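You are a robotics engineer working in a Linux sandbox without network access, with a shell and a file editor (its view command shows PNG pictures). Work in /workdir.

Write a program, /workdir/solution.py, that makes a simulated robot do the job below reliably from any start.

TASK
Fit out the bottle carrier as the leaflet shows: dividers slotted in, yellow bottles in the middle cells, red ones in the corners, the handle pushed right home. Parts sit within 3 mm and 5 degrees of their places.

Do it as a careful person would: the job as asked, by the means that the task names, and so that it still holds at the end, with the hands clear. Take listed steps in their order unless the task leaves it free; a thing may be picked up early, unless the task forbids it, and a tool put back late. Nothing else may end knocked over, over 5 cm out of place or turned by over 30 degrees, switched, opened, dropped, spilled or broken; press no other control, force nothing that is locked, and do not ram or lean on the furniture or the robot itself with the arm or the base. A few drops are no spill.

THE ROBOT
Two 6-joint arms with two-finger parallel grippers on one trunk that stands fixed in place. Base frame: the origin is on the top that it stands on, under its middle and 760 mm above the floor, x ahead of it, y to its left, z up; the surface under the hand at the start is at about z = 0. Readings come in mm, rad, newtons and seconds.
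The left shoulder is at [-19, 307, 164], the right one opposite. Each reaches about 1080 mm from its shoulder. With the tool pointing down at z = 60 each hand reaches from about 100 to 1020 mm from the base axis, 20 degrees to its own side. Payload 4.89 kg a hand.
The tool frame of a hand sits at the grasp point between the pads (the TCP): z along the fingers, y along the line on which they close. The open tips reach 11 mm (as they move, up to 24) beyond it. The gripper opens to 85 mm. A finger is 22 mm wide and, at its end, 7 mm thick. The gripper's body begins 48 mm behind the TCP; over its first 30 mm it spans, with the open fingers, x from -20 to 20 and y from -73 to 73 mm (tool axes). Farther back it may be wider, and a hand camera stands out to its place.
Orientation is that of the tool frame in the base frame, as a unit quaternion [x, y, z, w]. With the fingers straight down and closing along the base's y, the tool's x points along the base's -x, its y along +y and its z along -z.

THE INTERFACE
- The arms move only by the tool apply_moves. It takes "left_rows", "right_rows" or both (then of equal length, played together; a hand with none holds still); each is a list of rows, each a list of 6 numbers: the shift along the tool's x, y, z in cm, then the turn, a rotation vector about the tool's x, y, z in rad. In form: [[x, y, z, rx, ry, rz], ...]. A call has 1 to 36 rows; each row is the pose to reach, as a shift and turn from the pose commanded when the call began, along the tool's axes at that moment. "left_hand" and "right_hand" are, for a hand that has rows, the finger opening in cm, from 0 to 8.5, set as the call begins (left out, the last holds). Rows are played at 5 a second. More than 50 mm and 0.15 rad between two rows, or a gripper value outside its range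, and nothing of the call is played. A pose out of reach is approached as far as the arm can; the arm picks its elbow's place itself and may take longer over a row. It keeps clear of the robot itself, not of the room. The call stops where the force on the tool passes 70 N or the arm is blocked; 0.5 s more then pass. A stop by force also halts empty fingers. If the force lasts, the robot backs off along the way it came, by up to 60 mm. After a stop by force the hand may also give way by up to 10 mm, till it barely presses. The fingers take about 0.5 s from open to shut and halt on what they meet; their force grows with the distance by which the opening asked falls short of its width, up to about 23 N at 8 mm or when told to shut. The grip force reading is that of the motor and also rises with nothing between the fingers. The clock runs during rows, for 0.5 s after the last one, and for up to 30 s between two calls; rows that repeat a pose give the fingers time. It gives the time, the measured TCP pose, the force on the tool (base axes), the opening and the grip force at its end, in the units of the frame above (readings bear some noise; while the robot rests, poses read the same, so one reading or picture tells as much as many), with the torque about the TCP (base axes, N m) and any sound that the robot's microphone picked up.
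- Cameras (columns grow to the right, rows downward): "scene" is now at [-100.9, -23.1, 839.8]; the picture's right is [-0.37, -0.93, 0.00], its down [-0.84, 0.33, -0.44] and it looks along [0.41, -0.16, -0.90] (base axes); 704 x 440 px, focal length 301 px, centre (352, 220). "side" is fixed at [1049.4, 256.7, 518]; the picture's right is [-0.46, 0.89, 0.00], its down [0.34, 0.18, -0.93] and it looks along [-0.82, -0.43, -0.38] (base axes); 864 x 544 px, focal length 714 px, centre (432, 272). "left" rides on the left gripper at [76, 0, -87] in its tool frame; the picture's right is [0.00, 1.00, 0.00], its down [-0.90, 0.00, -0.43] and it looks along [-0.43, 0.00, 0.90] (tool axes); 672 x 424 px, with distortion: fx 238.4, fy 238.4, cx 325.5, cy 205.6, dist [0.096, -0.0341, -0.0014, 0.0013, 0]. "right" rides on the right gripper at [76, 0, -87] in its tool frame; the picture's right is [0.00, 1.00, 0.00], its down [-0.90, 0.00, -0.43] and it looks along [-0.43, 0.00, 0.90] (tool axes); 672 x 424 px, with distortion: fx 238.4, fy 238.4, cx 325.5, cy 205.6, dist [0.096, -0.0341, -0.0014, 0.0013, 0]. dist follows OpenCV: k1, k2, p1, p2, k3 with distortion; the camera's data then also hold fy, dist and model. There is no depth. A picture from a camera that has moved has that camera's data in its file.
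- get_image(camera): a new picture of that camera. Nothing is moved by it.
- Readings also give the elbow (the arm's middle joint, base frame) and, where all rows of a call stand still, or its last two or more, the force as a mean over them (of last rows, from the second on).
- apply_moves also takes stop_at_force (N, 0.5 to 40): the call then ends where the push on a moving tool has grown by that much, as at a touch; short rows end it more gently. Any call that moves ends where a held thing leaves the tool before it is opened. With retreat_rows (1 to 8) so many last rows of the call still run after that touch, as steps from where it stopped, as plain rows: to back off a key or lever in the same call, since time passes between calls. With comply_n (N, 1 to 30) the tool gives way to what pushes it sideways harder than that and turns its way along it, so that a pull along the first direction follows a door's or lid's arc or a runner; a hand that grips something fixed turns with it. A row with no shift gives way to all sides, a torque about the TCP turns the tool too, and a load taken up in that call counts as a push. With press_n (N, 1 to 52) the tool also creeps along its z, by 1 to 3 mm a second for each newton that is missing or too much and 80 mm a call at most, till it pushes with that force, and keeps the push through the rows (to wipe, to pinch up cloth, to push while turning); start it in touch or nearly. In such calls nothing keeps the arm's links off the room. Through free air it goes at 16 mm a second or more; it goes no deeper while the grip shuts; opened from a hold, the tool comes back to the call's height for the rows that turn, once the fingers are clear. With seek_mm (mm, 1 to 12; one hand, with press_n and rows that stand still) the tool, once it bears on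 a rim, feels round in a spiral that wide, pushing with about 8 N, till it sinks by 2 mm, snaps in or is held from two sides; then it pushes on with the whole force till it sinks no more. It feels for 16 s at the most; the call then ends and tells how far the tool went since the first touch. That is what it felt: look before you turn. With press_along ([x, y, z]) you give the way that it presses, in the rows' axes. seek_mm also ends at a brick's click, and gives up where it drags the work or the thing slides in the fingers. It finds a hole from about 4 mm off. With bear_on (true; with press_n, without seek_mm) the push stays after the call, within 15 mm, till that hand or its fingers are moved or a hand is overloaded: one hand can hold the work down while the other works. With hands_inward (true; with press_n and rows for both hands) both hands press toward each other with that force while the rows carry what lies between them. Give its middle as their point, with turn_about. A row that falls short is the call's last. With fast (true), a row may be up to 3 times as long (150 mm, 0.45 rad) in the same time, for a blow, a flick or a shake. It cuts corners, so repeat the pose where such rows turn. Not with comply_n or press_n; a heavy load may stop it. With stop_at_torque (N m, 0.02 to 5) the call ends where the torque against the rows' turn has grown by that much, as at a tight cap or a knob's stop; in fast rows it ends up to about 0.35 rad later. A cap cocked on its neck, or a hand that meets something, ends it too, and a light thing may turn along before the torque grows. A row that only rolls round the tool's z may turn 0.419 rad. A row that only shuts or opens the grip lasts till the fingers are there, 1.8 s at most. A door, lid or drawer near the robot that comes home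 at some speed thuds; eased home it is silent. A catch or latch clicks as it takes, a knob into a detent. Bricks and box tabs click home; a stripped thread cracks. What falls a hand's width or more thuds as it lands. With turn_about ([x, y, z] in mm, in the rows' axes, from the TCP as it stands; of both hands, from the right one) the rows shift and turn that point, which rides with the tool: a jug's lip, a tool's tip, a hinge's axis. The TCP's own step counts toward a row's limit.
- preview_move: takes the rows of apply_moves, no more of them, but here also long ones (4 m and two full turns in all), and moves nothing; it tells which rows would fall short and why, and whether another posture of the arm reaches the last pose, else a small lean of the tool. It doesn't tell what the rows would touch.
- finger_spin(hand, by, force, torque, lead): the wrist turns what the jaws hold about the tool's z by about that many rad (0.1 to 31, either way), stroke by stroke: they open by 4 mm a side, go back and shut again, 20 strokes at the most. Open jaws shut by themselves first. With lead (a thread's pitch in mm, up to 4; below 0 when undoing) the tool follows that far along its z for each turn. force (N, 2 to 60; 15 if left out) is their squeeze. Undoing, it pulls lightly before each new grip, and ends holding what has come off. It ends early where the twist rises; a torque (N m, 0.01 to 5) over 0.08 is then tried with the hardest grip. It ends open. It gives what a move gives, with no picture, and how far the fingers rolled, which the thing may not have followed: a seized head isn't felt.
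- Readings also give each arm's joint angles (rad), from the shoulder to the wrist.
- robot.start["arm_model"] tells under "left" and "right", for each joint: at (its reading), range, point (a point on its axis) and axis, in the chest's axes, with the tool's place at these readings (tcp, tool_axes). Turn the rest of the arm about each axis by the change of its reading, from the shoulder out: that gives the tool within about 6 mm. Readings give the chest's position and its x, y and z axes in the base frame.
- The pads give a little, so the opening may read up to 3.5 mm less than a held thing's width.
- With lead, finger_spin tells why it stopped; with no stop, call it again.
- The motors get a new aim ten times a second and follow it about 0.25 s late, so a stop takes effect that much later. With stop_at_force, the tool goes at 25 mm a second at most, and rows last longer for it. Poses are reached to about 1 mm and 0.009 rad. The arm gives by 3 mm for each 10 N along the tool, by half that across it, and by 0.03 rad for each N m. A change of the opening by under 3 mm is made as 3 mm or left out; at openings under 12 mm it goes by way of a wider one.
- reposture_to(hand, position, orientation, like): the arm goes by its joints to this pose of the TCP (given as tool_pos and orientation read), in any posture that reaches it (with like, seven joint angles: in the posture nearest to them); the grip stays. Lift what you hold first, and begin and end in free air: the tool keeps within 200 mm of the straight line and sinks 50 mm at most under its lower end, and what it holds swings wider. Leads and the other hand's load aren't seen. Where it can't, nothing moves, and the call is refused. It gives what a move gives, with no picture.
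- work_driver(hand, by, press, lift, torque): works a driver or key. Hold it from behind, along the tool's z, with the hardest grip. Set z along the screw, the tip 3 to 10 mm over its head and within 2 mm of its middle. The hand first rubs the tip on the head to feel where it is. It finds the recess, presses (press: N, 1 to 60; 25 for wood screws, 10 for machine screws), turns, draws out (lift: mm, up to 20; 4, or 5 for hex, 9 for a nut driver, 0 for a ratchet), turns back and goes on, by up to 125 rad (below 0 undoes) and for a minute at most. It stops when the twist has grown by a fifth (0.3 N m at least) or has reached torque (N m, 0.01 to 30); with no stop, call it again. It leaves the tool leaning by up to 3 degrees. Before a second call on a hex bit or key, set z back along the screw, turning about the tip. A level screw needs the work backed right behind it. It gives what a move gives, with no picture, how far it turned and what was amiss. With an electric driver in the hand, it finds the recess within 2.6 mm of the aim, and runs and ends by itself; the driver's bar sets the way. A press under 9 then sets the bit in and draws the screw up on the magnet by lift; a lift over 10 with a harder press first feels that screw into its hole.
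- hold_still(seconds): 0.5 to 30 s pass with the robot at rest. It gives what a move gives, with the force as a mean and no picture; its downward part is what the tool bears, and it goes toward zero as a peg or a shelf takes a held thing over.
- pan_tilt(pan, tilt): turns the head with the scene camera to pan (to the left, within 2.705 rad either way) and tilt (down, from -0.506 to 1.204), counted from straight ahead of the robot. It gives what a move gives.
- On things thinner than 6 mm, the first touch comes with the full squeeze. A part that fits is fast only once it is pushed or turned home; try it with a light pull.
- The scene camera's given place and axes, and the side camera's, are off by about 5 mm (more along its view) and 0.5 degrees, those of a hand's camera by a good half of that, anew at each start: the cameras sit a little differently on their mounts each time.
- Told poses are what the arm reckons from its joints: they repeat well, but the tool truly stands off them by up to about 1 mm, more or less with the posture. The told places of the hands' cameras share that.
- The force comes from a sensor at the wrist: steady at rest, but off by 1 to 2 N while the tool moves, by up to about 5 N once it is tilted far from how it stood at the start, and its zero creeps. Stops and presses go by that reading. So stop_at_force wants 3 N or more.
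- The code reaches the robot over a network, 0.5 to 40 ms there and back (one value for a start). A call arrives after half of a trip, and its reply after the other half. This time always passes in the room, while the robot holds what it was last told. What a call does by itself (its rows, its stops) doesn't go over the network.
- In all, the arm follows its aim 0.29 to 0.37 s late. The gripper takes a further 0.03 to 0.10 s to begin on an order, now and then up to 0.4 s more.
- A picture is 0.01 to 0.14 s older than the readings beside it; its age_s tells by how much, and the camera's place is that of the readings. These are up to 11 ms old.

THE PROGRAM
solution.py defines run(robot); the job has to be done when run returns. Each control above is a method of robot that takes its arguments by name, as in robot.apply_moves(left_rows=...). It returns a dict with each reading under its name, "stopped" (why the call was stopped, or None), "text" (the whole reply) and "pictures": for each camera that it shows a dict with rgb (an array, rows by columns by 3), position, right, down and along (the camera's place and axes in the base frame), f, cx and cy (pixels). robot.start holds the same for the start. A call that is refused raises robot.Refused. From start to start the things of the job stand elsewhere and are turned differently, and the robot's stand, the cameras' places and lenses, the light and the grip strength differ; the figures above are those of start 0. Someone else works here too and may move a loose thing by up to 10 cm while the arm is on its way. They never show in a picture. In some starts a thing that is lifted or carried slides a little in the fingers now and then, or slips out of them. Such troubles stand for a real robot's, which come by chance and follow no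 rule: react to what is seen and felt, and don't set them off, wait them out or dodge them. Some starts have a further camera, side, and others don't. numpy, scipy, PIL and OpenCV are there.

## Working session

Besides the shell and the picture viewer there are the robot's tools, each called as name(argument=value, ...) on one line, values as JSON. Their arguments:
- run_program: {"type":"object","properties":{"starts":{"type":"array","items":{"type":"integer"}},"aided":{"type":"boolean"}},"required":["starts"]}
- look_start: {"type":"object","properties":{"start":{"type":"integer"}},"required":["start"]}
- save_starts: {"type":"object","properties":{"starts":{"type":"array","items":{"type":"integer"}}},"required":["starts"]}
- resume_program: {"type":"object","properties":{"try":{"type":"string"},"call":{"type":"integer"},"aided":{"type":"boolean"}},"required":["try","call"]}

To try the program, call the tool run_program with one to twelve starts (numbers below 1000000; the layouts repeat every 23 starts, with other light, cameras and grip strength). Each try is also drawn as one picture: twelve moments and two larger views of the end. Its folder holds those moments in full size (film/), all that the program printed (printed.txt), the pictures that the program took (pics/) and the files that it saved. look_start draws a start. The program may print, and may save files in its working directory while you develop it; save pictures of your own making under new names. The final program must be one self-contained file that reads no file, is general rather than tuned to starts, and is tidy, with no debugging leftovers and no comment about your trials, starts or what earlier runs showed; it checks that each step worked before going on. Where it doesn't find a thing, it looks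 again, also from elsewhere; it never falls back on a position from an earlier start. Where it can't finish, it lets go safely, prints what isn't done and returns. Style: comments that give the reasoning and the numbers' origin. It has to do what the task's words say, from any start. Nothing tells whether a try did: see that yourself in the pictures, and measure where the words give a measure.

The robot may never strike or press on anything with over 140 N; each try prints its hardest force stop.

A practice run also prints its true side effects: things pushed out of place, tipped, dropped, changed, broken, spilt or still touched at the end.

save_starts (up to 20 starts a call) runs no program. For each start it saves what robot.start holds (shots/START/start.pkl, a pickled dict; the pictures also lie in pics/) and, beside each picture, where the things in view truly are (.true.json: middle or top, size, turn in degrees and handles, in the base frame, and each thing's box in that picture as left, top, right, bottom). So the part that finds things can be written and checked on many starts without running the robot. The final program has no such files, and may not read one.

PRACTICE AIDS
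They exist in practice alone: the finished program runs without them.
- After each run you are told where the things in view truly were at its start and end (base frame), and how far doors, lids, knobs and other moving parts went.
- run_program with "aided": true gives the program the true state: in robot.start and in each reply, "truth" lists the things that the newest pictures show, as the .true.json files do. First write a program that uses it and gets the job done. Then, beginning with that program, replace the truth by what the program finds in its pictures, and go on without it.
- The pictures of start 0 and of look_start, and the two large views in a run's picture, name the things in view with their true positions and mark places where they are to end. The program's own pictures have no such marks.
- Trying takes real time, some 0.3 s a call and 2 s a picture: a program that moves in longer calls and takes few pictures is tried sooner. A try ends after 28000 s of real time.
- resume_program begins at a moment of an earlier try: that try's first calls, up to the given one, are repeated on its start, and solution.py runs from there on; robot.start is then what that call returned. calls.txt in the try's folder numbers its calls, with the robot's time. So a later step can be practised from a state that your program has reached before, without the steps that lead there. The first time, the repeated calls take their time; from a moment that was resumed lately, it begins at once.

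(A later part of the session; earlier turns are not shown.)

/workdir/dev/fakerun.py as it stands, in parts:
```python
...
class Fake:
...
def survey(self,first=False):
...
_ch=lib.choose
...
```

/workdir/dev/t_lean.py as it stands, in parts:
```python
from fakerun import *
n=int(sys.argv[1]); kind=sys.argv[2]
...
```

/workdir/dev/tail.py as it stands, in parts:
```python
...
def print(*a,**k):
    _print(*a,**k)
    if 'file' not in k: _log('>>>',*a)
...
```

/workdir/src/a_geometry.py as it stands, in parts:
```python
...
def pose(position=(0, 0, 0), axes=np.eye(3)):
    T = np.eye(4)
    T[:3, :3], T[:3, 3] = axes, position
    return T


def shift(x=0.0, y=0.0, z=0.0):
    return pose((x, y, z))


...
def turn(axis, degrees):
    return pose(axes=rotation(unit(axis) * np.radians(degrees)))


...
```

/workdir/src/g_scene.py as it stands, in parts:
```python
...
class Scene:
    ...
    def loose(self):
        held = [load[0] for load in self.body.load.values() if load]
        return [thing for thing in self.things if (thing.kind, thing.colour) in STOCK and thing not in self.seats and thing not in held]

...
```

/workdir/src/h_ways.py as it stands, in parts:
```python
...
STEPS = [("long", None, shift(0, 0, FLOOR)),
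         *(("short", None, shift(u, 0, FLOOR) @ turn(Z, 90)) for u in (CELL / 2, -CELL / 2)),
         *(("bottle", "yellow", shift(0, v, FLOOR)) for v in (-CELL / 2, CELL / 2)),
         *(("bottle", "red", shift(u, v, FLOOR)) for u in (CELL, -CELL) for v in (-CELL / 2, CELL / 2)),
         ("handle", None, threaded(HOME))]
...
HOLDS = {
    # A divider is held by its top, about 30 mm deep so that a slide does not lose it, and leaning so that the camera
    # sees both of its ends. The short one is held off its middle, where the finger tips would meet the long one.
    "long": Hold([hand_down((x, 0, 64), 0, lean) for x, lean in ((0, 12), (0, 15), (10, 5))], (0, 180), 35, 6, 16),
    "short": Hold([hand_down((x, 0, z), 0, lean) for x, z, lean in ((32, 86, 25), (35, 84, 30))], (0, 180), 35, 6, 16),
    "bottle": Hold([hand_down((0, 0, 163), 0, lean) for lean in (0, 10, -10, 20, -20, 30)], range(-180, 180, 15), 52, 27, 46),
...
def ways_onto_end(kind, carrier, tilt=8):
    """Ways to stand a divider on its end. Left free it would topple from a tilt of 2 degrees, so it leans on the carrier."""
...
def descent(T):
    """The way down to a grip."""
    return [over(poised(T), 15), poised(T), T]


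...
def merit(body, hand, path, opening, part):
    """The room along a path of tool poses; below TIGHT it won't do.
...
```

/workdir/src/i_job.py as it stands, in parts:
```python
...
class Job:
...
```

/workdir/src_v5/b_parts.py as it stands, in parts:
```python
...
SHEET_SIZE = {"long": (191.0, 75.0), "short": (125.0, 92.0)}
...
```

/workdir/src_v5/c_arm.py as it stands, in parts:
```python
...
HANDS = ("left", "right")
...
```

```bash
cd /workdir/dev; cat > t_yaw.py <<'E'
from fakerun import *
for n in map(int,sys.argv[2:]):
    kind=sys.argv[1]
    f=Fake(n); job=Job(f); job.scene.survey(first=True); b=job.body; C=job.scene.carrier.pose
    if kind=='short':
        t=[t for t in b.things if t.kind=='long'][0]; t.pose=C@STEPS[0][2]; job.scene.seats[t]=STEPS[0][2]
        t=[t for t in b.things if t.kind=='short'][0]; t.pose=C@STEPS[1][2]; job.scene.seats[t]=STEPS[1][2]
    part=[t for t in job.scene.loose() if t.kind==kind][0]; up=HOLDS['upended '+kind]
    ways=[way for way in ways_onto_end(kind,C) if any(merit(b,h,descent(way[-1]@g),up.opening,part)>4 for h in HANDS for g in up.grips)]
    print(n,C[1,3],len(ways))
    for x,y in ((390,-57),(390,-17),(410,-50),(375,-50)):
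        out=[]
        for yaw in range(0,360,20):
            part.pose=pose((x,y,3))@turn(Z,yaw)@turn(X,-90)@shift(0,0,-SHEET_SIZE[kind][1]/2)
            s,p=_ch(b,HANDS,part,HOLDS['fallen '+kind],np.eye(4),ways); out.append(f"{s:3.0f}" if p else '  .')
        print(x,y,*out,flush=True)
E
sed -i 's/^from fakerun import \*/from fakerun import *\nfrom fakerun import _ch/' t_yaw.py; (python t_yaw.py short 3 > f1.txt 2>&1 &); python t_yaw.py short 12 > f2.txt 2>&1; sleep 20; cat f1.txt f2.txt
```

```text
3 -117.0 3
390 -57   3   2   4   3   3   4   4   1   .   4   .   0   4   4   4   3   2   3
390 -17   2   3   4   3   3   4   4   3   3   3   .   2   5   4   4   3   3   4
410 -50   3   2   3   3   3   4   3   .   .   4   .   .   4   4   4   3   .   3
375 -50   3   3   4   3   .   .   4   3   .   4  -2   2   3   4   4   3   2   3
12 -17.0 3
390 -57   3   2   3   3   3   1   4   2   2   3   1   1   3   2   4   3   2   3
390 -17   2   3   4   3   3   3   4   3   3   3   2   2   3   3   4   3   3   4
410 -50   3   2   3   3   3   3   3   2  -0   3  -0   1   3   3   4   3   1   3
375 -50   3   3   3   3   .   .   4   3   2   3   1   2   3   2   4   3   2   3
```

```bash
cd /workdir; ls; wc -l src/*; ls dev; ls runs 2>/dev/null | tail -20
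```

```text
dev
pics
runs
shots
solution.py
src
src_v1
src_v2
src_v3
src_v4
src_v5
start0
   122 src/a_geometry.py
    93 src/b_parts.py
   162 src/c_arm.py
   241 src/d_motion.py
   309 src/e_vision.py
   158 src/f_finding.py
   194 src/g_scene.py
   190 src/h_ways.py
   428 src/i_job.py
  1897 total
base0.py
brief.sh
build.py
dbg.py
e.py
e1.py
e2.py
e3.py
e4.py
e5.py
e6.py
e7.py
e8.py
exp1.py
exp2.py
exp3.py
f1.txt
f2.txt
fake.py
fakerun.py
geo.py
lg.sh
lib.py
m.png
m2.png
q.py
reach.py
resume.py
show.py
state.py
sub.py
survey.py
t_bh.py
t_bot.py
t_cal.py
t_cal2.py
t_cal3.py
t_cal4.py
t_car.py
t_deep.py
t_dims.py
t_disc.py
t_fall.py
t_fall2.py
t_find.py
t_h.py
t_hand.py
t_head.py
t_hh.py
t_hl.py
t_k.py
t_lean.py
t_lie.py
t_lie2.py
t_mask.py
t_out.py
t_post.py
t_prof.py
t_res.py
t_ring.py
t_rod.py
t_seat.py
t_sh.py
t_sl.py
t_strip.py
t_sup.py
t_thr.py
t_tilt.py
t_tol.py
t_tol2.py
t_tol3.py
t_x.py
t_x2.py
t_yaw.py
tail.py
truth.py
v.py
v2.py
v3.py
x_bias.py
x_div.py
x_drop.py
x_flat.py
x_fore.py
x_go.py
x_look.py
x_reach.py
x_short.py
036_start100
036_start101
036_start107
036_start113
036_start121
036_start153
036_start75
036_start84
037_start121
038_start104
038_start111
038_start114
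038_start130
038_start44
038_start47
038_start85
038_start98
039_start104
040_start104
041_start104
```

```bash
cd /workdir; cat src/a_geometry.py src/b_parts.py src/c_arm.py
```

```text
from collections import namedtuple
from functools import cached_property, lru_cache, partial
from itertools import combinations_with_replacement, islice, product

import cv2
import numpy as np
from scipy.spatial import ConvexHull
from scipy.spatial.distance import cdist
from scipy.spatial.transform import Rotation

# ------------------------------------------------------------------ poses
# A pose is a 4 x 4 matrix in mm; angles are in degrees unless they are rotation vectors.

X, Y, Z = np.eye(3)


def unit(v):
    v = np.asarray(v, float)
    return v / np.maximum(np.linalg.norm(v, axis=-1, keepdims=True), 1e-12)


def cross(a, b):
    return np.array([a[1] * b[2] - a[2] * b[1], a[2] * b[0] - a[0] * b[2], a[0] * b[1] - a[1] * b[0]])


def pose(position=(0, 0, 0), axes=np.eye(3)):
    T = np.eye(4)
    T[:3, :3], T[:3, 3] = axes, position
    return T


def shift(x=0.0, y=0.0, z=0.0):
    return pose((x, y, z))


def rotation(vector):
    return cv2.Rodrigues(np.array(vector, float))[0]


def rotation_vector(R):
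    return Rotation.from_matrix(R[:3, :3]).as_rotvec()


def turn(axis, degrees):
    return pose(axes=rotation(unit(axis) * np.radians(degrees)))


def inverse(T):
    # Not by transposing: that would triple the rounding error each time that a pose is refitted about its own axes.
    return np.linalg.inv(T)


def place(T, points):
    return np.asarray(points, float) @ T[:3, :3].T + T[:3, 3]


def heading(v):
    return np.degrees(np.arctan2(v[1], v[0]))


def angle_between(a, b):
    return np.degrees(np.arccos(np.clip(unit(a) @ unit(b), -1, 1)))


def gap(A, B):
    """How far apart two poses are: (mm, degrees)."""
    return np.linalg.norm(A[:3, 3] - B[:3, 3]), np.degrees(np.linalg.norm(rotation_vector(A[:3, :3].T @ B[:3, :3])))


def close(A, B, limits):
    return np.all(np.less(gap(A, B), limits))


def hand_down(position, yaw=0.0, lean=0.0, roll=0.0):
    """Fingers down. At yaw 0 they close along y and the camera is on the -x side; lean > 0 lifts the camera."""
    return pose(position) @ turn(Z, yaw) @ turn(Y, 180 + lean) @ turn(X, roll)


# ------------------------------------------------------------------ shapes


class Solid:
    """A convex body, as its face planes (n . p + d <= 0 inside) and its corners."""

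    def __init__(self, corners):
        hull = ConvexHull(corners)
        self.corners = np.asarray(corners, float)[hull.vertices]
        self.planes = np.unique(hull.equations.round(6) + 0.0, axis=0)
        # Planes that only touch its edges and corners make distances nearly exact there, too.
        normals = self.planes[:, :3]
        if len(normals) <= 10:
            sums = np.array([sum(some) for count in (2, 3) for some in combinations_with_replacement(normals, count)])
            normals = np.unique(unit(sums[np.linalg.norm(sums, axis=1) > 0.1]).round(6) + 0.0, axis=0)
        self.bounds = np.c_[normals, -(normals @ self.corners.T).max(1)]
        self.middle = (self.corners.min(0) + self.corners.max(0)) / 2
        self.radius = np.linalg.norm(self.corners - self.middle, axis=1).max()

    def distance(self, points):
        """Never more than the true distance; below zero inside."""
        return (points @ self.bounds[:, :3].T + self.bounds[:, 3]).max(-1)

    def hides(self, eye, points, skin):
        """Which points lie behind this body, grown by skin, as seen from the eye."""
        rays = points - eye
        start = self.planes[:, :3] @ eye + self.planes[:, 3] - skin
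        rate = rays @ self.planes[:, :3].T
        rate[np.abs(rate) < 1e-9] = 1e-9
        crossing = -start / rate
        enter = np.where(rate < 0, crossing, 0).max(1)
        leave = np.where(rate > 0, crossing, 1).min(1)
        return np.maximum(enter, 0) < np.minimum(leave, 1)


def box(xs, ys, zs):
    return Solid([(x, y, z) for x in xs for y in ys for z in zs])


def lathe(profile, sides=12):
    """A convex body of revolution about z from (radius, z) pairs; its flats touch the true surface."""
    a = np.arange(sides) * 2 * np.pi / sides
    return Solid([(r / np.cos(np.pi / sides) * c, r / np.cos(np.pi / sides) * s, z)
                  for r, z in profile for c, s in zip(np.cos(a), np.sin(a))])
# ------------------------------------------------------------------ the parts
# All sizes were measured on the parts themselves. Each part's origin is the middle of its foot, its x runs
# along its length. The handle's origin is its tip, and its z runs towards the knob.

FLOOR = 8.0             # top of the carrier's bottom
WALL_TOP = 82.0
END_INNER, END_OUTER, END_TOP = 96.0, 106.0, 220.0
HALF_INNER, HALF_OUTER = 63.0, 71.0
END_SHAPE = [(71, 0), (71, 82), (22, 179.5), (22, 212), (14, 220)]  # an end board's half width over its height
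HOLE_HEIGHT = 199.0
CELL = 66.0             # 60 mm cell + 6 mm divider
SHEET, CHAMFER = 6.0, 2.0
SLOT_WIDTH, SLOT_DEPTH = 7.0, 38.0
SHEET_SIZE = {"long": (191.0, 75.0), "short": (125.0, 92.0)}
SLOTS = {"long": (-CELL / 2, CELL / 2), "short": (0.0,)}
BOTTLE_RADIUS, BOTTLE_HEIGHT, CAP_RADIUS, CAP_FOOT, LIQUID_TOP = 28.0, 165.0, 15.4, 150.0, 108.0
ROD_RADIUS, ROD_LENGTH, KNOB_RADIUS, HANDLE_LENGTH = 8.0, 224.0, 13.0, 242.0
BOARD_TOP = 14.0        # the two boards on which the parts are laid out
CLIP_TOP = 38.0         # of the clips in which the dividers stand
CRADLE = 31.0           # height of the handle's axis on its board

# Turned shapes as (radius, z) from bottom to top. Above its filling the bottle's glass hardly shows.
FILLING = [(25, 0), (BOTTLE_RADIUS, 3), (BOTTLE_RADIUS, 86), (24, 97), (19.4, LIQUID_TOP)]
CAP = [(CAP_RADIUS, CAP_FOOT), (CAP_RADIUS, BOTTLE_HEIGHT)]
ROD = [(ROD_RADIUS - 3, 0), (ROD_RADIUS, 3), (ROD_RADIUS, ROD_LENGTH)]
KNOB = [(KNOB_RADIUS, ROD_LENGTH), (KNOB_RADIUS, HANDLE_LENGTH - 4), (KNOB_RADIUS - 4, HANDLE_LENGTH)]
TURNED = {"bottle": (FILLING, CAP), "handle": (ROD, KNOB)}
# Seen from its side, as when it lies, none of the glass shows: the outline is that of the filling alone.
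BARE_FILLING = [(25.8, 4), (26.8, 10), (26.8, 85), *FILLING[3:]]


def carrier_solids():
    solids = [box((-END_INNER, END_INNER), (-HALF_INNER, HALF_INNER), (0, FLOOR))]
    for s in (-1, 1):
        xs = (s * END_INNER, s * END_OUTER)
        solids.append(box((-END_INNER, END_INNER), (s * HALF_INNER, s * HALF_OUTER), (0, WALL_TOP)))
        solids.append(Solid([(x, t * y, z) for x in xs for t in (-1, 1) for y, z in END_SHAPE[:3]]))
        solids.append(Solid([(x, t * y, z) for x in xs for t in (-1, 1) for y, z in END_SHAPE[2:]]))
    return solids


def leaves(kind):
    """A divider's stretches between its slots, each as the (x, z) of its eight corners, anticlockwise from the foot."""
    length, height = SHEET_SIZE[kind]
    cuts = [-length / 2, *(slot + s * SLOT_WIDTH / 2 for slot in SLOTS[kind] for s in (-1, 1)), length / 2]
    return [[(a + CHAMFER, 0), (b - CHAMFER, 0), (b, CHAMFER), (b, height - CHAMFER), (b - CHAMFER, height),
             (a + CHAMFER, height), (a, height - CHAMFER), (a, CHAMFER)] for a, b in zip(cuts[::2], cuts[1::2])]


def sheet_solids(kind):
    height = SHEET_SIZE[kind][1]
    web = (0, height - SLOT_DEPTH) if kind == "long" else (SLOT_DEPTH, height - CHAMFER)
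    return [*(Solid([(x, s * SHEET / 2, z) for x, z in leaf for s in (-1, 1)]) for leaf in leaves(kind)),
            box((SLOTS[kind][0] - SLOT_WIDTH, SLOTS[kind][-1] + SLOT_WIDTH), (-SHEET / 2, SHEET / 2), web)]


SOLIDS = {
    "carrier": carrier_solids(),
    "long": sheet_solids("long"),
    "short": sheet_solids("short"),
    "bottle": [lathe([(28, 0), (28, 90), (24, 108), (14, 136)]), lathe([(16, 136), (16, BOTTLE_HEIGHT)])],
    "handle": [lathe(ROD), lathe(KNOB)],
    # The trunk's foot and the head's mast. Then bounds for what is not measured: the wall on the left, and at the
    # table's far side the leaflet, which leans back on its easel, and the tableware.
    "fixtures": [box((-130, 80), (-60, 60), (0, 115)),
                 Solid([(x + dx, dy, z) for x, z in ((0, 100), (-110, 900)) for dx in (-25, 25) for dy in (-25, 25)]),
                 box((-800, 1200), (620, 900), (0, 1300)),
                 Solid([(x, y, z) for x, z in ((490, 70), (585, 270), (700, 270), (700, 70)) for y in (-900, -150)]),
                 box((525, 700), (45, 620), (0, 95)), box((555, 700), (170, 620), (0, 215))],
}
# What blocks the view: the same bodies, but of turned parts only a core that leaves their own outline free.
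OPAQUE = SOLIDS | {kind: [lathe([(0.92 * r, z) for r, z in shape]) for shape in shapes] for kind, shapes in TURNED.items()}
OPAQUE["fixtures"] = SOLIDS["fixtures"][:1]     # not the mast, as the head's camera sits on its top


class Thing:
    """Something that has been located."""

    def __init__(self, kind, where, colour=None):
        self.kind, self.pose, self.colour = kind, where, colour


def middle(thing):
    corners = np.vstack([solid.corners for solid in SOLIDS[thing.kind]])
    return place(thing.pose, (corners.min(0) + corners.max(0)) / 2)


def upright(thing):
    return angle_between(thing.pose[:3, 2], Z) < 10


def on_end(thing):
    return thing.kind in SHEET_SIZE and abs(thing.pose[2, 0]) > 0.9
# ------------------------------------------------------------------ the arms

HANDS = ("left", "right")
SIDE = {"left": 1, "right": -1}
OTHER = {"left": "right", "right": "left"}


def beads(a, b, radius, spacing):
    """Balls (x, y, z, radius) in a row from a to b."""
    n = max(2, int(np.ceil(np.linalg.norm(np.subtract(b, a)) / spacing)) + 1)
    return np.c_[np.linspace(a, b, n), np.full(n, radius)]


def place_balls(T, balls):
    return np.c_[place(T, balls[:, :3]), balls[:, 3]]


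def lowest(balls):
    return (balls[:, 2] - balls[:, 3]).min()


def tip_reach(opening):
    """How far the finger tips reach beyond the TCP: 24 mm shut, 11 mm open."""
    return 24 - 13 * (opening / 85) ** 2.5


def finger_balls(opening):
    """The two finger tips: 22 mm wide, 7 mm thick at the end and 14 mm thick from 6 mm further up."""
    tip, w = tip_reach(opening), opening / 2
    rows = [beads((x, s * (w + 3.5), tip - 3), (x, s * (w + 3.5), tip - 35), 3.5, 6) for s in (-1, 1) for x in (-7.5, 0, 7.5)]
    rows += [beads((0, s * (w + 8), tip - 12), (0, s * (w + 8), tip - 40), 7, 7) for s in (-1, 1)]
    return np.vstack(rows)


def hand_balls(opening):
    """The gripper behind its finger tips, with the camera on +x and the plug housing on -x."""
    tip, w = tip_reach(opening), opening / 2
    knuckle = np.array([0, 57 + 9 * (opening / 85) ** 0.7, -66 - 22 * opening / 85])
    rows = []
    for s in (-1, 1):
        mirror = np.array([1, s, 1])
        for x in (-7, 7):
            rows.append(beads(mirror * (x, w + 8, tip - 46), mirror * (x, w + 24, tip - 51), 8, 8))
            rows.append(beads(mirror * (1.5 * x, w + 12, tip - 52), mirror * (1.5 * x, 16, -76), 10, 10))
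            rows.append(beads(mirror * (x, w + 26, tip - 52), mirror * knuckle + (x, 0, 0), 8, 9))
            rows.append(beads(mirror * (1.8 * x, 4, -62), mirror * (1.8 * x, 14, -62), 9, 10))
        rows.append(beads(mirror * knuckle, mirror * (0, 30, -90), 10, 10))
        rows.append(beads(mirror * (0, 8, -68), mirror * (0, 26, -92), 19, 12))
        rows.append(beads((-46, 6 * s, -95), (-46, 6 * s, -115), 14, 10))
        rows.append(beads((76, 5 * s, -100), (87, 5 * s, -104), 17, 10))
        rows.append(beads((20, 20 * s, -118), (-20, 20 * s, -118), 15, 13))
    rows += [beads((35, 0, -124), (72, 0, -108), 9, 10), beads((0, 0, -135), (0, 0, -200), 39, 16)]
    return np.vstack(rows)


@lru_cache(maxsize=None)
def gripper_balls(opening):
    return np.vstack([finger_balls(opening), hand_balls(opening)])


def sheet_balls(size):
    return np.vstack([beads((3 - size[0] / 2, 0, z), (size[0] / 2 - 3, 0, z), 3, 9) for z in np.linspace(3, size[1] - 3, 4)])


PART_BALLS = {
    "long": sheet_balls(SHEET_SIZE["long"]),
    "short": sheet_balls(SHEET_SIZE["short"]),
    "bottle": np.vstack([beads((0, 0, 28), (0, 0, 88), 28, 12), beads((0, 0, 120), (0, 0, 150), 16, 10),
                         [(21 * np.cos(a), 21 * np.sin(a), 7, 7) for a in np.arange(12) * np.pi / 6]]),
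    "handle": np.vstack([beads((0, 0, 8), (0, 0, ROD_LENGTH), ROD_RADIUS, 10), [(0, 0, 231, KNOB_RADIUS)]]),
}


class Arm:
    """Kinematics of one arm in its usual posture (elbow up, wrist ahead), sized from robot.start["arm_model"]."""

    def __init__(self, hand, model, chest):
        self.side = SIDE[hand]
        points, axes = np.array(model["point"]), np.array(model["axis"])
        self.base = points[0] + chest
        self.range = np.delete(np.array(model["range"]), 2, axis=0)
        across = unit(axes[1])
        self.upper = np.linalg.norm(np.cross(points[3] - points[1], across))
        self.fore = np.linalg.norm(np.cross(points[4] - points[3], across))
        self.shoulder_out, self.fore_out, self.wrist_out = (abs((points[k] - points[0]) @ across) for k in (1, 4, 5))
        self.wrist = abs((points[6] - points[5]) @ axes[5])
        self.hand = abs((np.array(model["tcp"]) - points[5]) @ axes[6])

    def frame(self, pan):
        """The arm's forward direction and the direction in which its shoulder stands out."""
        h = -self.side * pan
        return np.array([np.cos(h), np.sin(h), 0]), self.side * np.array([np.sin(h), -np.cos(h), 0])

    def joints(self, T, spare=0.4):
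        """The six joint angles for this tool pose, or None where it is out of reach or near a joint's end.

        spare scales the margins: plans ask for all of them, so that small corrections later stay within reach."""
        along = T[:3, 2]
        centre = T[:3, 3] - self.hand * along - self.base
        reach = np.hypot(*centre[:2])
        if reach < self.wrist_out + 25 * spare:
            return None
        pan = -self.side * np.arctan2(centre[1], centre[0]) - np.arcsin(self.wrist_out / reach)
        ahead, out = self.frame(pan)
        if abs(along @ out) > 1 - 0.07 * spare:     # up to 20 degrees from the wrist's singular posture
            return None
        link = unit(-self.side * cross(along, out))
        forward, up = (centre - self.wrist * link) @ ahead, centre[2] - self.wrist * link[2]
        cosine = (forward ** 2 + up ** 2 - self.upper ** 2 - self.fore ** 2) / (2 * self.upper * self.fore)
        if abs(cosine) > 1 - 0.05 * spare:          # up to 18 degrees from a straight or folded elbow
            return None
        elbow = np.arccos(cosine)
        lift = np.arctan2(forward, up) - np.arctan2(self.fore * np.sin(elbow), self.upper + self.fore * cosine)
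        pitch = lift + elbow - np.arctan2(link @ ahead, link[2]) + np.pi / 2
        roll = -self.side * np.arctan2(T[:3, 1] @ link, -T[:3, 0] @ link)
        q = np.array([pan, lift, elbow, pitch, np.arccos(along @ out), roll])
        return q if np.all((q > self.range[:, 0] + 0.08 * spare) & (q < self.range[:, 1] - 0.08 * spare)) else None

    def reaches(self, poses, spare):
        return all(self.joints(T, spare) is not None for T in poses)

    def skeleton(self, q):
        """The direction in which the shoulder stands out, the elbow, the forearm's end and the wrist link's direction."""
        ahead, out = self.frame(q[0])
        elbow = self.base + self.upper * (np.sin(q[1]) * ahead + np.cos(q[1]) * Z)
        end = elbow + self.fore * (np.sin(q[1] + q[2]) * ahead + np.cos(q[1] + q[2]) * Z)
        slope = q[1] + q[2] - q[3] + np.pi / 2
        return out, elbow, end, np.sin(slope) * ahead + np.cos(slope) * Z

    def tool(self, q):
        out, _, end, link = self.skeleton(q)
        along = np.cos(q[4]) * out - self.side * np.sin(q[4]) * cross(out, link)
        y = -self.side * np.sin(q[5]) * link - np.cos(q[5]) * cross(along, link)
        return pose(end + self.wrist_out * out + self.wrist * link + self.hand * along, np.array([cross(y, along), y, along]).T)

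    def links(self, q):
        """Balls that cover the arm (radii of a UR5e's housings): foot to elbow, and forearm to wrist."""
        out, elbow, end, link = self.skeleton(q)
        wrist = end + self.wrist_out * out
        inner = [beads(self.base * (1, 1, 0) + 60 * Z, self.base + 15 * Z, 64, 40),
                 beads(self.base, self.base + (self.shoulder_out + 20) * out, 62, 25),
                 beads(self.base + self.shoulder_out * out, elbow + self.shoulder_out * out, 52, 40),
                 beads(elbow + 15 * out, elbow + (self.shoulder_out + 10) * out, 60, 40)]
        outer = [beads(elbow + self.fore_out * out, end + self.fore_out * out, 42, 35),
                 beads(end - 15 * out, wrist, 43, 30), beads(wrist - 15 * link, wrist + self.wrist * link, 43, 30)]
        return np.vstack(inner), np.vstack(outer)


def clearance(balls, things, beyond=60.0):
    """The least distance from the balls to the things; beyond where all are farther."""
    least = beyond
    for thing in things:
        local = (balls[:, :3] - thing.pose[:3, 3]) @ thing.pose[:3, :3]
        for solid in SOLIDS[thing.kind]:
            near = np.linalg.norm(local - solid.middle, axis=1) - balls[:, 3] - solid.radius < least
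            if near.any():
                least = min(least, (solid.distance(local[near]) - balls[near, 3]).min())
    return least


def ball_gap(a, b):
    return (cdist(a[:, :3], b[:, :3]) - a[:, None, 3] - b[None, :, 3]).min()
```

```bash
cd /workdir; cat src/d_motion.py src/h_ways.py
```

```text
# ------------------------------------------------------------------ moving

# A parked hand is high up and points ahead, which keeps its whole arm out of the other one's way.
PARK = {hand: hand_down((400, 286 * SIDE[hand], 730), 0, -60) for hand in HANDS}
ARM_GAP = 55.0          # the controller halts when the model's balls of the two arms are 36 mm apart
SELF_GAP = 25.0
LINK_GAP = 15.0         # forearm and wrist keep this much more from things than the hand, as no sensor tells their touch
HEIGHTS = (300, 350, 410, 480, 560)     # of the tool, for ways over things


class Stuck(Exception):
    """The job cannot go on from here."""


def raised(T, z):
    return pose((T[0, 3], T[1, 3], z), T[:3, :3])


def between(A, B, share):
    turned = rotation(share * rotation_vector(A[:3, :3].T @ B[:3, :3]))
    return pose(A[:3, 3] + share * (B[:3, 3] - A[:3, 3]), A[:3, :3] @ turned)


def straight(A, B, count):
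    return [between(A, B, share) for share in np.linspace(0, 1, count)]


def distinct(poses):
    return [poses[0], *(B for A, B in zip(poses, poses[1:]) if max(gap(A, B)) > 0.01)]


def level_swing(arm, A, B):
    """A straight way from A to B (a function of the share covered) that turns about the vertical, so that a load stays
    upright. It turns whichever way the wrist's range allows. None if neither does."""
    least = (heading(B[:3, 1]) - heading(A[:3, 1]) + 180) % 360 - 180
    for yaw in (least, least - np.copysign(360, least)):
        def at(share):
            axes = (turn(Z, share * yaw) @ between(A, turn(Z, -yaw) @ B, share))[:3, :3]
            return pose(A[:3, 3] + share * (B - A)[:3, 3], axes)

        joints = [arm.joints(at(share)) for share in np.linspace(0, 1, 25)]
        if all(q is not None for q in joints) and np.abs(np.diff(joints, axis=0)).max() < 1:
            return at
    return None


def glide(arm, A, B, step=45.0, twist=7.5, loaded=False):
    """Poses from A to B, at most step mm and twist degrees apart, that start and end gently. None if out of reach.

    A short way is straight. A long one with an empty hand is even in the joints, which keeps it within their ranges."""
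    qa, qb = arm.joints(A), arm.joints(B, spare=0.7)
    if qa is None or qb is None:
        return None
    if gap(A, B)[1] < 35 and np.linalg.norm((B - A)[:2, 3]) < 180 and abs(qb[5] - qa[5]) < 2:
        at, shares = partial(between, A, B), np.linspace(0, 1, 2)
    else:
        at, shares = level_swing(arm, A, B) if loaded else lambda share: arm.tool(qa + share * (qb - qa)), np.linspace(0, 1, 25)
    if at is None:
        return None
    coarse = [at(share) for share in shares]
    effort = np.cumsum([0] + [np.max(np.divide(gap(P, Q), (step, twist))) + 1e-6 for P, Q in zip(coarse, coarse[1:])])
    count = int(np.ceil(effort[-1])) + 2
    speed = np.minimum(3, np.minimum(np.arange(count) + 1, count - np.arange(count)))
    return [at(share) for share in np.interp(np.cumsum(speed) / speed.sum() * effort[-1], effort, shares)]


def empty_ways(start, goal):
    """Ways for an empty hand, the lowest first. Near its own foot an arm has little room, so some bend outwards."""
    ways = [[start, goal]]
    for z in (max(start[2, 3], goal[2, 3]), *HEIGHTS):
        up, over = raised(start, max(z, start[2, 3])), raised(goal, max(z, goal[2, 3]))
        outside = hand_down((420, (start[1, 3] + goal[1, 3]) / 2, max(up[2, 3], over[2, 3])))
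        ways += [[start, up, over, goal], [start, up, outside, over, goal]]
    return ways


def loaded_ways(start, goal, balls, things):
    """Ways for a hand with a part (its balls in the tool's frame): low, and over the free table before the carrier
    rather than over other things, so that a part that slips does no harm and can be taken again."""

    def exposure(way):
        """The way's length, with each mm counted up to 21 times where the part is over a thing or within 20 mm of it."""
        total = 0
        for A, B in zip(way, way[1:]):
            shadows = np.linspace(place(A, balls[:, :3]), place(B, balls[:, :3]), 16) * (1, 1, 0) + 30 * Z
            distances = [solid.distance(place(inverse(thing.pose), shadows)) for thing in things for solid in SOLIDS[thing.kind]]
            room = (np.min(distances, axis=0) - balls[:, 3]).min(1)
            total += np.linalg.norm((B - A)[:2, 3]) * np.mean(1 + np.clip(20 - room, 0, 20))
        return total

    # Beyond x = 430 the hand would come too near to the far side of the table.
    lanes = [[start, pose((x, start[1, 3] + aside, 0), start[:3, :3]), pose((x, goal[1, 3], 0), goal[:3, :3]), goal]
             for x in (min(goal[0, 3], 430), 400, 430) for aside in range(-120, 121, 30)]
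    lanes = sorted([[start, goal], *lanes], key=exposure)[:3] + [[start, goal]]
    return [[start, *(raised(T, z) for T in lane), goal]
            for lane in lanes for z in sorted((start[2, 3], goal[2, 3], *HEIGHTS)) if z >= start[2, 3]]


class Body:
    """The two arms. Long moves are checked against the things that are known before they are played."""

    def __init__(self, robot):
        self.robot, self.now = robot, robot.start
        self.arms = {hand: Arm(hand, self.now["arm_model"][hand], np.array(self.now["chest position"])) for hand in HANDS}
        self.aim = {hand: self.tool(hand) for hand in HANDS}    # the commanded pose, from which rows count
        self.things = []                                        # all that has been located
        self.shunned = []                                       # tool poses short of which the fingers met something
        self.load = {hand: None for hand in HANDS}              # (thing, the tool's pose in the thing's frame)
        self.parked = {hand: np.vstack([*arm.links(arm.joints(PARK[hand])), place_balls(PARK[hand], gripper_balls(85))])
                       for hand, arm in self.arms.items()}

    def tool(self, hand):
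        return pose(self.now[hand + "_tool_pos"], Rotation.from_quat(self.now[hand + "_orientation"]).as_matrix())

    def width(self, hand):
        return self.now[hand + "_width"]

    def joints(self, hand):
        return np.delete(self.now[hand + "_joint angles"], 2)   # the third entry is a dummy

    def balls(self, hand):
        """The whole arm as it stands."""
        return np.vstack([*self.arms[hand].links(self.joints(hand)), place_balls(self.tool(hand), gripper_balls(self.width(hand)))])

    def room(self, hand, poses, opening, load=None, but=(), ground=0.0, need=-np.inf, other=None):
        """The least clearance of the arm, its hand and its load over these tool poses; gives up below need.

        The other arm counts as parked, unless its balls are given."""
        things = [thing for thing in self.things if thing not in but and not (load and thing is load[0])]
        other = self.parked[OTHER[hand]] if other is None else other
        own = gripper_balls(opening)
        if load:
            own = np.vstack([own, place_balls(inverse(load[1]), PART_BALLS[load[0].kind])])
        least = 40.0
        for T in poses:
            q = self.arms[hand].joints(T)
            if q is None:
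                return -np.inf
            inner, outer = self.arms[hand].links(q)
            front = np.vstack([outer, place_balls(T, own)])
            least = clearance(outer, things, least + LINK_GAP) - LINK_GAP
            least = min(clearance(np.vstack([inner, front]), things, least), lowest(front) - ground + 1,
                        ball_gap(inner, front[len(outer):]) - SELF_GAP, ball_gap(other, np.vstack([inner, front])) - ARM_GAP)
            if least < need:
                break
        return least

    def play(self, hand, poses, opening=None, touch=None):
        """One call. Returns None if the hand got there, else "touched", "lost" or "short"."""
        back = inverse(self.aim[hand])
        call = {hand + "_rows": [[*map(float, (back @ T)[:3, 3] / 10), *map(float, rotation_vector(back @ T))] for T in poses]}
        if opening is not None:
            call[hand + "_hand"] = float(opening) / 10
        if touch:
            call["stop_at_force"] = touch
        self.now = self.robot.apply_moves(**call)
        stopped, off = self.now["stopped"], gap(self.tool(hand), poses[-1])
        if stopped or off[0] > 8 or off[1] > 3:
            self.aim[hand] = self.tool(hand)
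            return "short" if not stopped else "lost" if "left the tool" in stopped else "touched"
        # Rows count from the controller's own aim, which is not told; leaning on the reading keeps ours from drifting.
        self.aim[hand] = between(poses[-1], self.tool(hand), 0.3)
        return None

    def follow(self, hand, legs, opening=None, touch=None):
        """Play lists of poses, as many to a call as fit. The last row is repeated, as the arm lags by a third of a second."""
        calls = [[]]
        for leg in legs:
            for piece in np.array_split(np.array(leg), len(leg) // 36 + 1):
                if len(calls[-1]) + len(piece) > 35:
                    calls.append([])
                calls[-1] += list(piece)
        for poses in calls:
            trouble = self.play(hand, poses + poses[-1:], opening, touch)
            if trouble:
                return trouble
        return None

    def legs(self, hand, start, goals, load, step=45.0, twist=7.5):
        legs = [glide(self.arms[hand], A, B, step, twist, bool(load)) for A, B in zip([start, *goals], goals)]
        return None if any(leg is None for leg in legs) else legs

    def go(self, hand, *goals, step=45.0, twist=7.5, opening=None, touch=None):
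        """Straight from pose to pose, unchecked: for short moves whose room was checked when they were chosen."""
        legs = self.legs(hand, self.aim[hand], goals, self.load[hand], step, twist)
        return "short" if legs is None else self.follow(hand, legs, opening, touch)

    def grip(self, hand, opening):
        """Four rows and the half second after them cover the fingers' travel and their latest start."""
        return self.play(hand, [self.aim[hand]] * 4, opening)

    def route(self, hand, start, goal, opening, load, other):
        """Legs of the first way to the goal that keeps 15 mm clear (or as much as its ends do), else of the clearest."""
        room = partial(self.room, hand, opening=opening, load=load, ground=CLIP_TOP, other=other)
        wanted = min(15.0, room([start, goal]) - 1)
        if load:
            balls = place_balls(inverse(load[1]), PART_BALLS[load[0].kind][::4])
            ways = loaded_ways(start, goal, balls, [thing for thing in self.things if thing is not load[0]])
        else:
            ways = empty_ways(start, goal)
        best, most = None, min(5.0, wanted - 2)
        for way in ways:
            legs = self.legs(hand, start, distinct(way)[1:] or [goal], load, 30 if load else 45)
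            least = -np.inf if legs is None else room(sum(legs, []), need=most)
            if least > most:
                best, most = legs, least
                if least >= wanted:
                    break
        return best

    def travel(self, hand, goal, opening=None, touch=None):
        """Go to the goal round everything that is known, after sending the other arm away. Returns as play does."""
        if goal is not PARK[hand]:
            self.park(OTHER[hand])
        legs = self.route(hand, self.aim[hand], goal, max(self.width(hand), opening or 0), self.load[hand], self.balls(OTHER[hand]))
        return "short" if legs is None else self.follow(hand, legs, opening, touch)

    def usual(self, hand):
        """Whether the arm is in the posture that Arm reckons with. It may start with its shoulder or its wrist flipped."""
        q = self.arms[hand].joints(self.tool(hand))
        return q is not None and np.abs(q - self.joints(hand)).max() < 0.2

    def park(self, hand):
        arrived = self.usual(hand) and (gap(self.tool(hand), PARK[hand])[0] < 20 or not self.travel(hand, PARK[hand]))
        if not arrived and not any(self.reposture(hand, pieces) for pieces in (7, 5, 3, 1)):
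            raise Stuck(f"the {hand} arm could not get out of the way")

    def reposture(self, hand, pieces):
        """Park an arm by turning its joints evenly, which lifts all of it away from the table.

        In one piece the tool would swing wider than the controller allows."""
        arm = self.arms[hand]
        for q in np.linspace(self.joints(hand), arm.joints(PARK[hand]), pieces + 1)[1:]:
            T = arm.tool(q)
            try:
                self.now = self.robot.reposture_to(hand=hand, position=T[:3, 3].tolist(), like=np.insert(q, 2, 0).tolist(),
                                                   orientation=Rotation.from_matrix(T[:3, :3]).as_quat().tolist())
            except self.robot.Refused:
                return False
            self.aim[hand] = self.tool(hand)
        return self.usual(hand)
# ------------------------------------------------------------------ how each part is held and where it goes

CLEAR = END_TOP + 18            # whatever is this high passes over the carrier, the tallest of the things
HOME = END_OUTER - ROD_LENGTH   # where the handle's tip is when its knob meets the end board
# With its tip here the handle's middle of mass, 135 mm back, is in the outer half of the first hole. If it tips
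# at all, its tip goes up, away from the bottles' caps.
BALANCED = -31.0
LEVEL = inverse(ON_SIDE)
TIGHT, AMPLE = 2.0, 12.0        # the least clearance accepted, and one beyond which more is no better


def threaded(u):
    """The handle in the line of the two holes, with its tip at u."""
    return shift(u, 0, HOLE_HEIGHT) @ ON_SIDE


# The leaflet's steps, with each part's place in the carrier's frame. Parts come in from its +y side, so far cells go first.
STEPS = [("long", None, shift(0, 0, FLOOR)),
         *(("short", None, shift(u, 0, FLOOR) @ turn(Z, 90)) for u in (CELL / 2, -CELL / 2)),
         *(("bottle", "yellow", shift(0, v, FLOOR)) for v in (-CELL / 2, CELL / 2)),
         *(("bottle", "red", shift(u, v, FLOOR)) for u in (CELL, -CELL) for v in (-CELL / 2, CELL / 2)),
         ("handle", None, threaded(HOME))]


def across_side(z, lean, back):
    """Grips on a lying turned part at z along its axis, with the TCP short of the axis by back, and the camera on either side."""
    return [LEVEL @ hand_down((z, 0, 0), 0, lean) @ turn(Z, flip) @ shift(0, 0, -back) for flip in (0, 180)]


def across_face(z, width, depth):
    """Grips on either face of a lying divider, on a width centred at z. One corner of each finger tip dips in by depth."""
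    return [shift(0, 0, z) @ turn(X, side) @ hand_down((0, 0, SHEET / 2 - depth), 0, lean) @ shift(11, 0, -tip_reach(width))
            for lean in (45, 37, 30) for side in (90, -90)]


def on_face(kind, opening):
    """Tool poses with both finger tips on the middle of a lying divider's face."""
    faces = [shift(0, 0, SHEET_SIZE[kind][1] / 2) @ turn(X, side) for side in (90, -90)]
    return [face @ hand_down((0, 0, SHEET / 2 + tip_reach(opening)), yaw) for yaw in range(0, 360, 45) for face in faces]


def by_corner(kind):
    """Grips on a divider's top corner; first those with the camera uppermost while it stands on its other end."""
    length, height = SHEET_SIZE[kind]
    return [hand_down((length / 2 - 8, 0, height - 8), 0, lean) @ turn(Z, flip) for flip in (180, 0) for lean in (45, 57, 68)]


# grips: poses of the tool in the part's frame, the best first. spins: turns about its z after which the part is the same.
# The fingers' opening on the way to it, what they read while they hold it (the pads give), and their opening to leave it.
# feel: how far beyond the grip the fingers creep on until they touch, where its depth is too fine for a camera.
Hold = namedtuple("Hold", "grips spins opening width release feel", defaults=[0])
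HOLDS = {
    # A divider is held by its top, about 30 mm deep so that a slide does not lose it, and leaning so that the camera
    # sees both of its ends. The short one is held off its middle, where the finger tips would meet the long one.
    "long": Hold([hand_down((x, 0, 64), 0, lean) for x, lean in ((0, 12), (0, 15), (10, 5))], (0, 180), 35, 6, 16),
    "short": Hold([hand_down((x, 0, z), 0, lean) for x, z, lean in ((32, 86, 25), (35, 84, 30))], (0, 180), 35, 6, 16),
    "bottle": Hold([hand_down((0, 0, 163), 0, lean) for lean in (0, 10, -10, 20, -20, 30)], range(-180, 180, 15), 52, 27, 46),
    # By its body, near its middle of mass, and leaning towards the cap: once it is upright the hand still points down a little.
    "fallen bottle": Hold([grip for z, lean in ((45, 30), (60, 30), (60, 38), (75, 25)) for grip in across_side(z, lean, 8)],
                          (0, 12, -12, 22, -22), 68, 54, 80),
    # A fallen divider is taken by its edges, set on its end, and from there by its faces onto its foot. The short one
    # is wider than the jaws open, but a finger's corner fits 3.5 mm deep into its slot.
    "fallen long": Hold(across_face(37.5, 75, 4.5), (0, 180), 85, 75, 81, feel=4),
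    "fallen short": Hold(across_face(65, 54, 3.5), (0, 180), 60, 54, 60, feel=4),
    **{"upended " + kind: Hold(by_corner(kind), (0, 180), 35, 6, 30) for kind in SHEET_SIZE},
    **{"pressed " + kind: Hold(on_face(kind, 45), (0,), 45, None, 45, feel=4) for kind in SHEET_SIZE},
    # Far enough back that the fingers are still outside the carrier when the handle is balanced in the first hole.
    "handle": Hold([grip for lean in (10, 0, -10, 18) for back in (13, 17) for grip in across_side(160, lean, back)],
                   (0, 8, -8, 16, -16, 26, -26), 36, 15.5, 40),
    # Far enough from the tip that the fingers are clear of the second end board when the handle is home.
    "threaded handle": Hold([grip for lean, back in ((0, 12), (10, 12), (-10, 12), (0, 17)) for grip in across_side(48, lean, back)],
                            (0, 15, -15), 32, 15.5, 32),
}


def ways_in(kind, seat, height=0):
    """Ways into a seat, as the part's poses in the carrier's frame. The last but one is just inside the opening.

    They begin 20 mm beside the carrier, on the side away from the robot, and at least at this height."""
    if kind == "handle":
        # First alongside the carrier, since from before the hole the hand's camera sees neither hole nor carrier.
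        before = threaded(END_OUTER + 15)
        approach = [raised(T, max(height, HOLE_HEIGHT)) for T in (shift(0, 120) @ threaded(-60), shift(0, 50) @ before, before)]
        ways = [distinct([*approach, before, threaded(END_INNER - 10), threaded(BALANCED)])]
    elif kind == "threaded handle":
        ways = [[*map(threaded, (-END_INNER + 15, -END_INNER - 10, HOME))]]
    else:
        # The long divider has only 0.5 mm to spare at each end, so it passes between the tall ends turned a little.
        # A corner bottle keeps 4 mm further from them till it is over its cell.
        asides = {"long": [turn(Z, 20), turn(Z, -20)], "short": [np.eye(4), turn(Z, 12), turn(Z, -12)],
                  "bottle": [shift(-4 * np.sign(seat[0, 3]))]}[kind]
        low, inside = (113, 65) if kind == "bottle" else (93, 70)   # low is 13 mm over the short dividers, or 11 over the walls
        ways = []
        for aside in asides:
            above = raised(seat @ aside, max(height, low))
            beside = shift(0, HALF_OUTER + 20 - (place_balls(above, PART_BALLS[kind]) @ (0, 1, 0, -1)).min())
            ways.append(distinct([beside @ above, above, raised(above, low), raised(seat, low), raised(seat, inside), seat]))
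    return [[T @ turn(Z, spin) for T in way] for way in ways for spin in HOLDS[kind].spins]


def open_ways(kind, seat, frame, others):
    """The ways into a seat that the part itself has room to begin: low ones, or else those over what stands before it."""
    for height in (0, CLEAR):
        ways = [way for way in ways_in(kind, seat, height)
                if clearance(np.vstack([place_balls(frame @ T, PART_BALLS[kind]) for T in straight(*way[:2], 9)]), others) > TIGHT]
        if ways:
            break
    return ways


def lifted(kind, T, above=CLIP_TOP + 26, least=30):
    """A part's pose straight over T, by at least so much, at which all of it is above a height.

    The usual height clears the clips even if the part slides 25 mm down in the fingers."""
    return shift(0, 0, max(above - lowest(place_balls(T, PART_BALLS[kind])), least)) @ T


def ways_down(kind, spots, others):
    """Ways to stand a part on any of these spots that is free, in the base frame."""
    ends = [pose(spot) @ turn(Z, spin) for spot in spots for spin in range(0, 360, 20)]
    return [[lifted(kind, end), end] for end in ends if clearance(place_balls(end, PART_BALLS[kind]), others) > 15]


def ways_onto_end(kind, carrier, tilt=8):
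    """Ways to stand a divider on its end. Left free it would topple from a tilt of 2 degrees, so it leans on the carrier."""
    length, height = SHEET_SIZE[kind]
    leaning = shift(0, HALF_OUTER + 1 + WALL_TOP * np.tan(np.radians(tilt))) @ turn(X, tilt) @ shift(0, SHEET / 2)
    ends = [raised(carrier, 0) @ shift(u) @ leaning @ turn(Z, spin) @ shift(height / 2, 0, length / 2) @ turn(Y, -90)
            for u in (-70, -45, 45, 70) for spin in (0, 180)]
    return [[lifted(kind, end), end] for end in ends]


def over(T, least=0):
    """The tool's pose straight above T, and at least so much, at which the finger tips clear everything."""
    return raised(T, max(T[2, 3] + least, CLEAR + 30))


def poised(T, distance=55):
    """The tool's pose so far up from a grip, square to the line on which the fingers close.

    Coming from there, even a rolled hand keeps the part midway between its fingers."""
    return pose(distance * unit(Z - T[2, 1] * T[:3, 1])) @ T


def descent(T):
    """The way down to a grip."""
    return [over(poised(T), 15), poised(T), T]


Plan = namedtuple("Plan", "hand hold way")      # hold: the tool's pose in the part's frame


def merit(body, hand, path, opening, part):
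    """The room along a path of tool poses; below TIGHT it won't do.

    Some is taken off for a hand that is rolled sideways, and for an elbow within 39 degrees of straight: a part that
    slides in the fingers may call for 40 mm more reach."""
    arm = body.arms[hand]
    if not arm.reaches(path, spare=1) or any(close(path[-1], T, (12, 8)) for T in body.shunned):
        return -np.inf
    stretch = max(0.78, *(np.cos(arm.joints(T)[2]) for T in path)) - 0.78
    poses = [T for A, B in zip(path, path[1:]) for T in straight(A, B, int(gap(A, B)[0] / 30) + 2)]
    ground = np.clip(lowest(place_balls(part.pose, PART_BALLS[part.kind])), 0, BOARD_TOP)    # the table or a board
    room = body.room(hand, poses[::-1], opening, but=[part], ground=ground, need=TIGHT)
    return min(room, AMPLE) - 6 * abs(path[-1][2, 1]) - 50 * stretch if room >= TIGHT else -np.inf


def choose(body, hands, part, hold, frame, ways, carried=True):
    """The roomiest plan to take a part and bring it along one of the ways (given in frame), with its score."""
    best, most = None, -np.inf
    for second, hand in enumerate(hands):
        arm = body.arms[hand]
        for rank, grip in enumerate(hold.grips):
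            handicap = 2 * second + 0.4 * rank      # in mm of room, for a hand and a grip that are not the first choice
            if most >= AMPLE - 1.5 - handicap:
                break
            takes = [turn(Z, spin) @ grip for spin in hold.spins]
            takes = [(merit(body, hand, descent(part.pose @ take), hold.opening, part), take) for take in takes]
            takes = [(room, take, arm.joints(part.pose @ take)[5]) for room, take in takes if room > -np.inf]
            puts = [(merit(body, hand, [frame @ T @ grip for T in way], hold.release + 4, part), way) for way in ways if takes]
            puts = [(room, way, arm.joints(frame @ way[0] @ grip)[5]) for room, way in puts if room > -np.inf]
            # Each radian that the wrist has to roll counts as a little less room, and more so with a load.
            pairs = [(min(room, later) - handicap - 0.2 * abs(roll) - 0.5 * abs(roll - then), take, way)
                     for room, take, roll in takes for later, way, then in puts]
            for score, take, way in sorted(pairs, key=lambda pair: -pair[0])[:6]:
                ends = lifted(part.kind, part.pose) @ take, frame @ way[0] @ grip
                if score > most and (not carried or body.route(hand, *ends, hold.width, (part, take), body.parked[OTHER[hand]])):
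                    # The way is made to fit the part's own frame, whichever spin it is taken at.
                    best, most = Plan(hand, take, [T @ grip @ inverse(take) for T in way]), score
    return most, best
```

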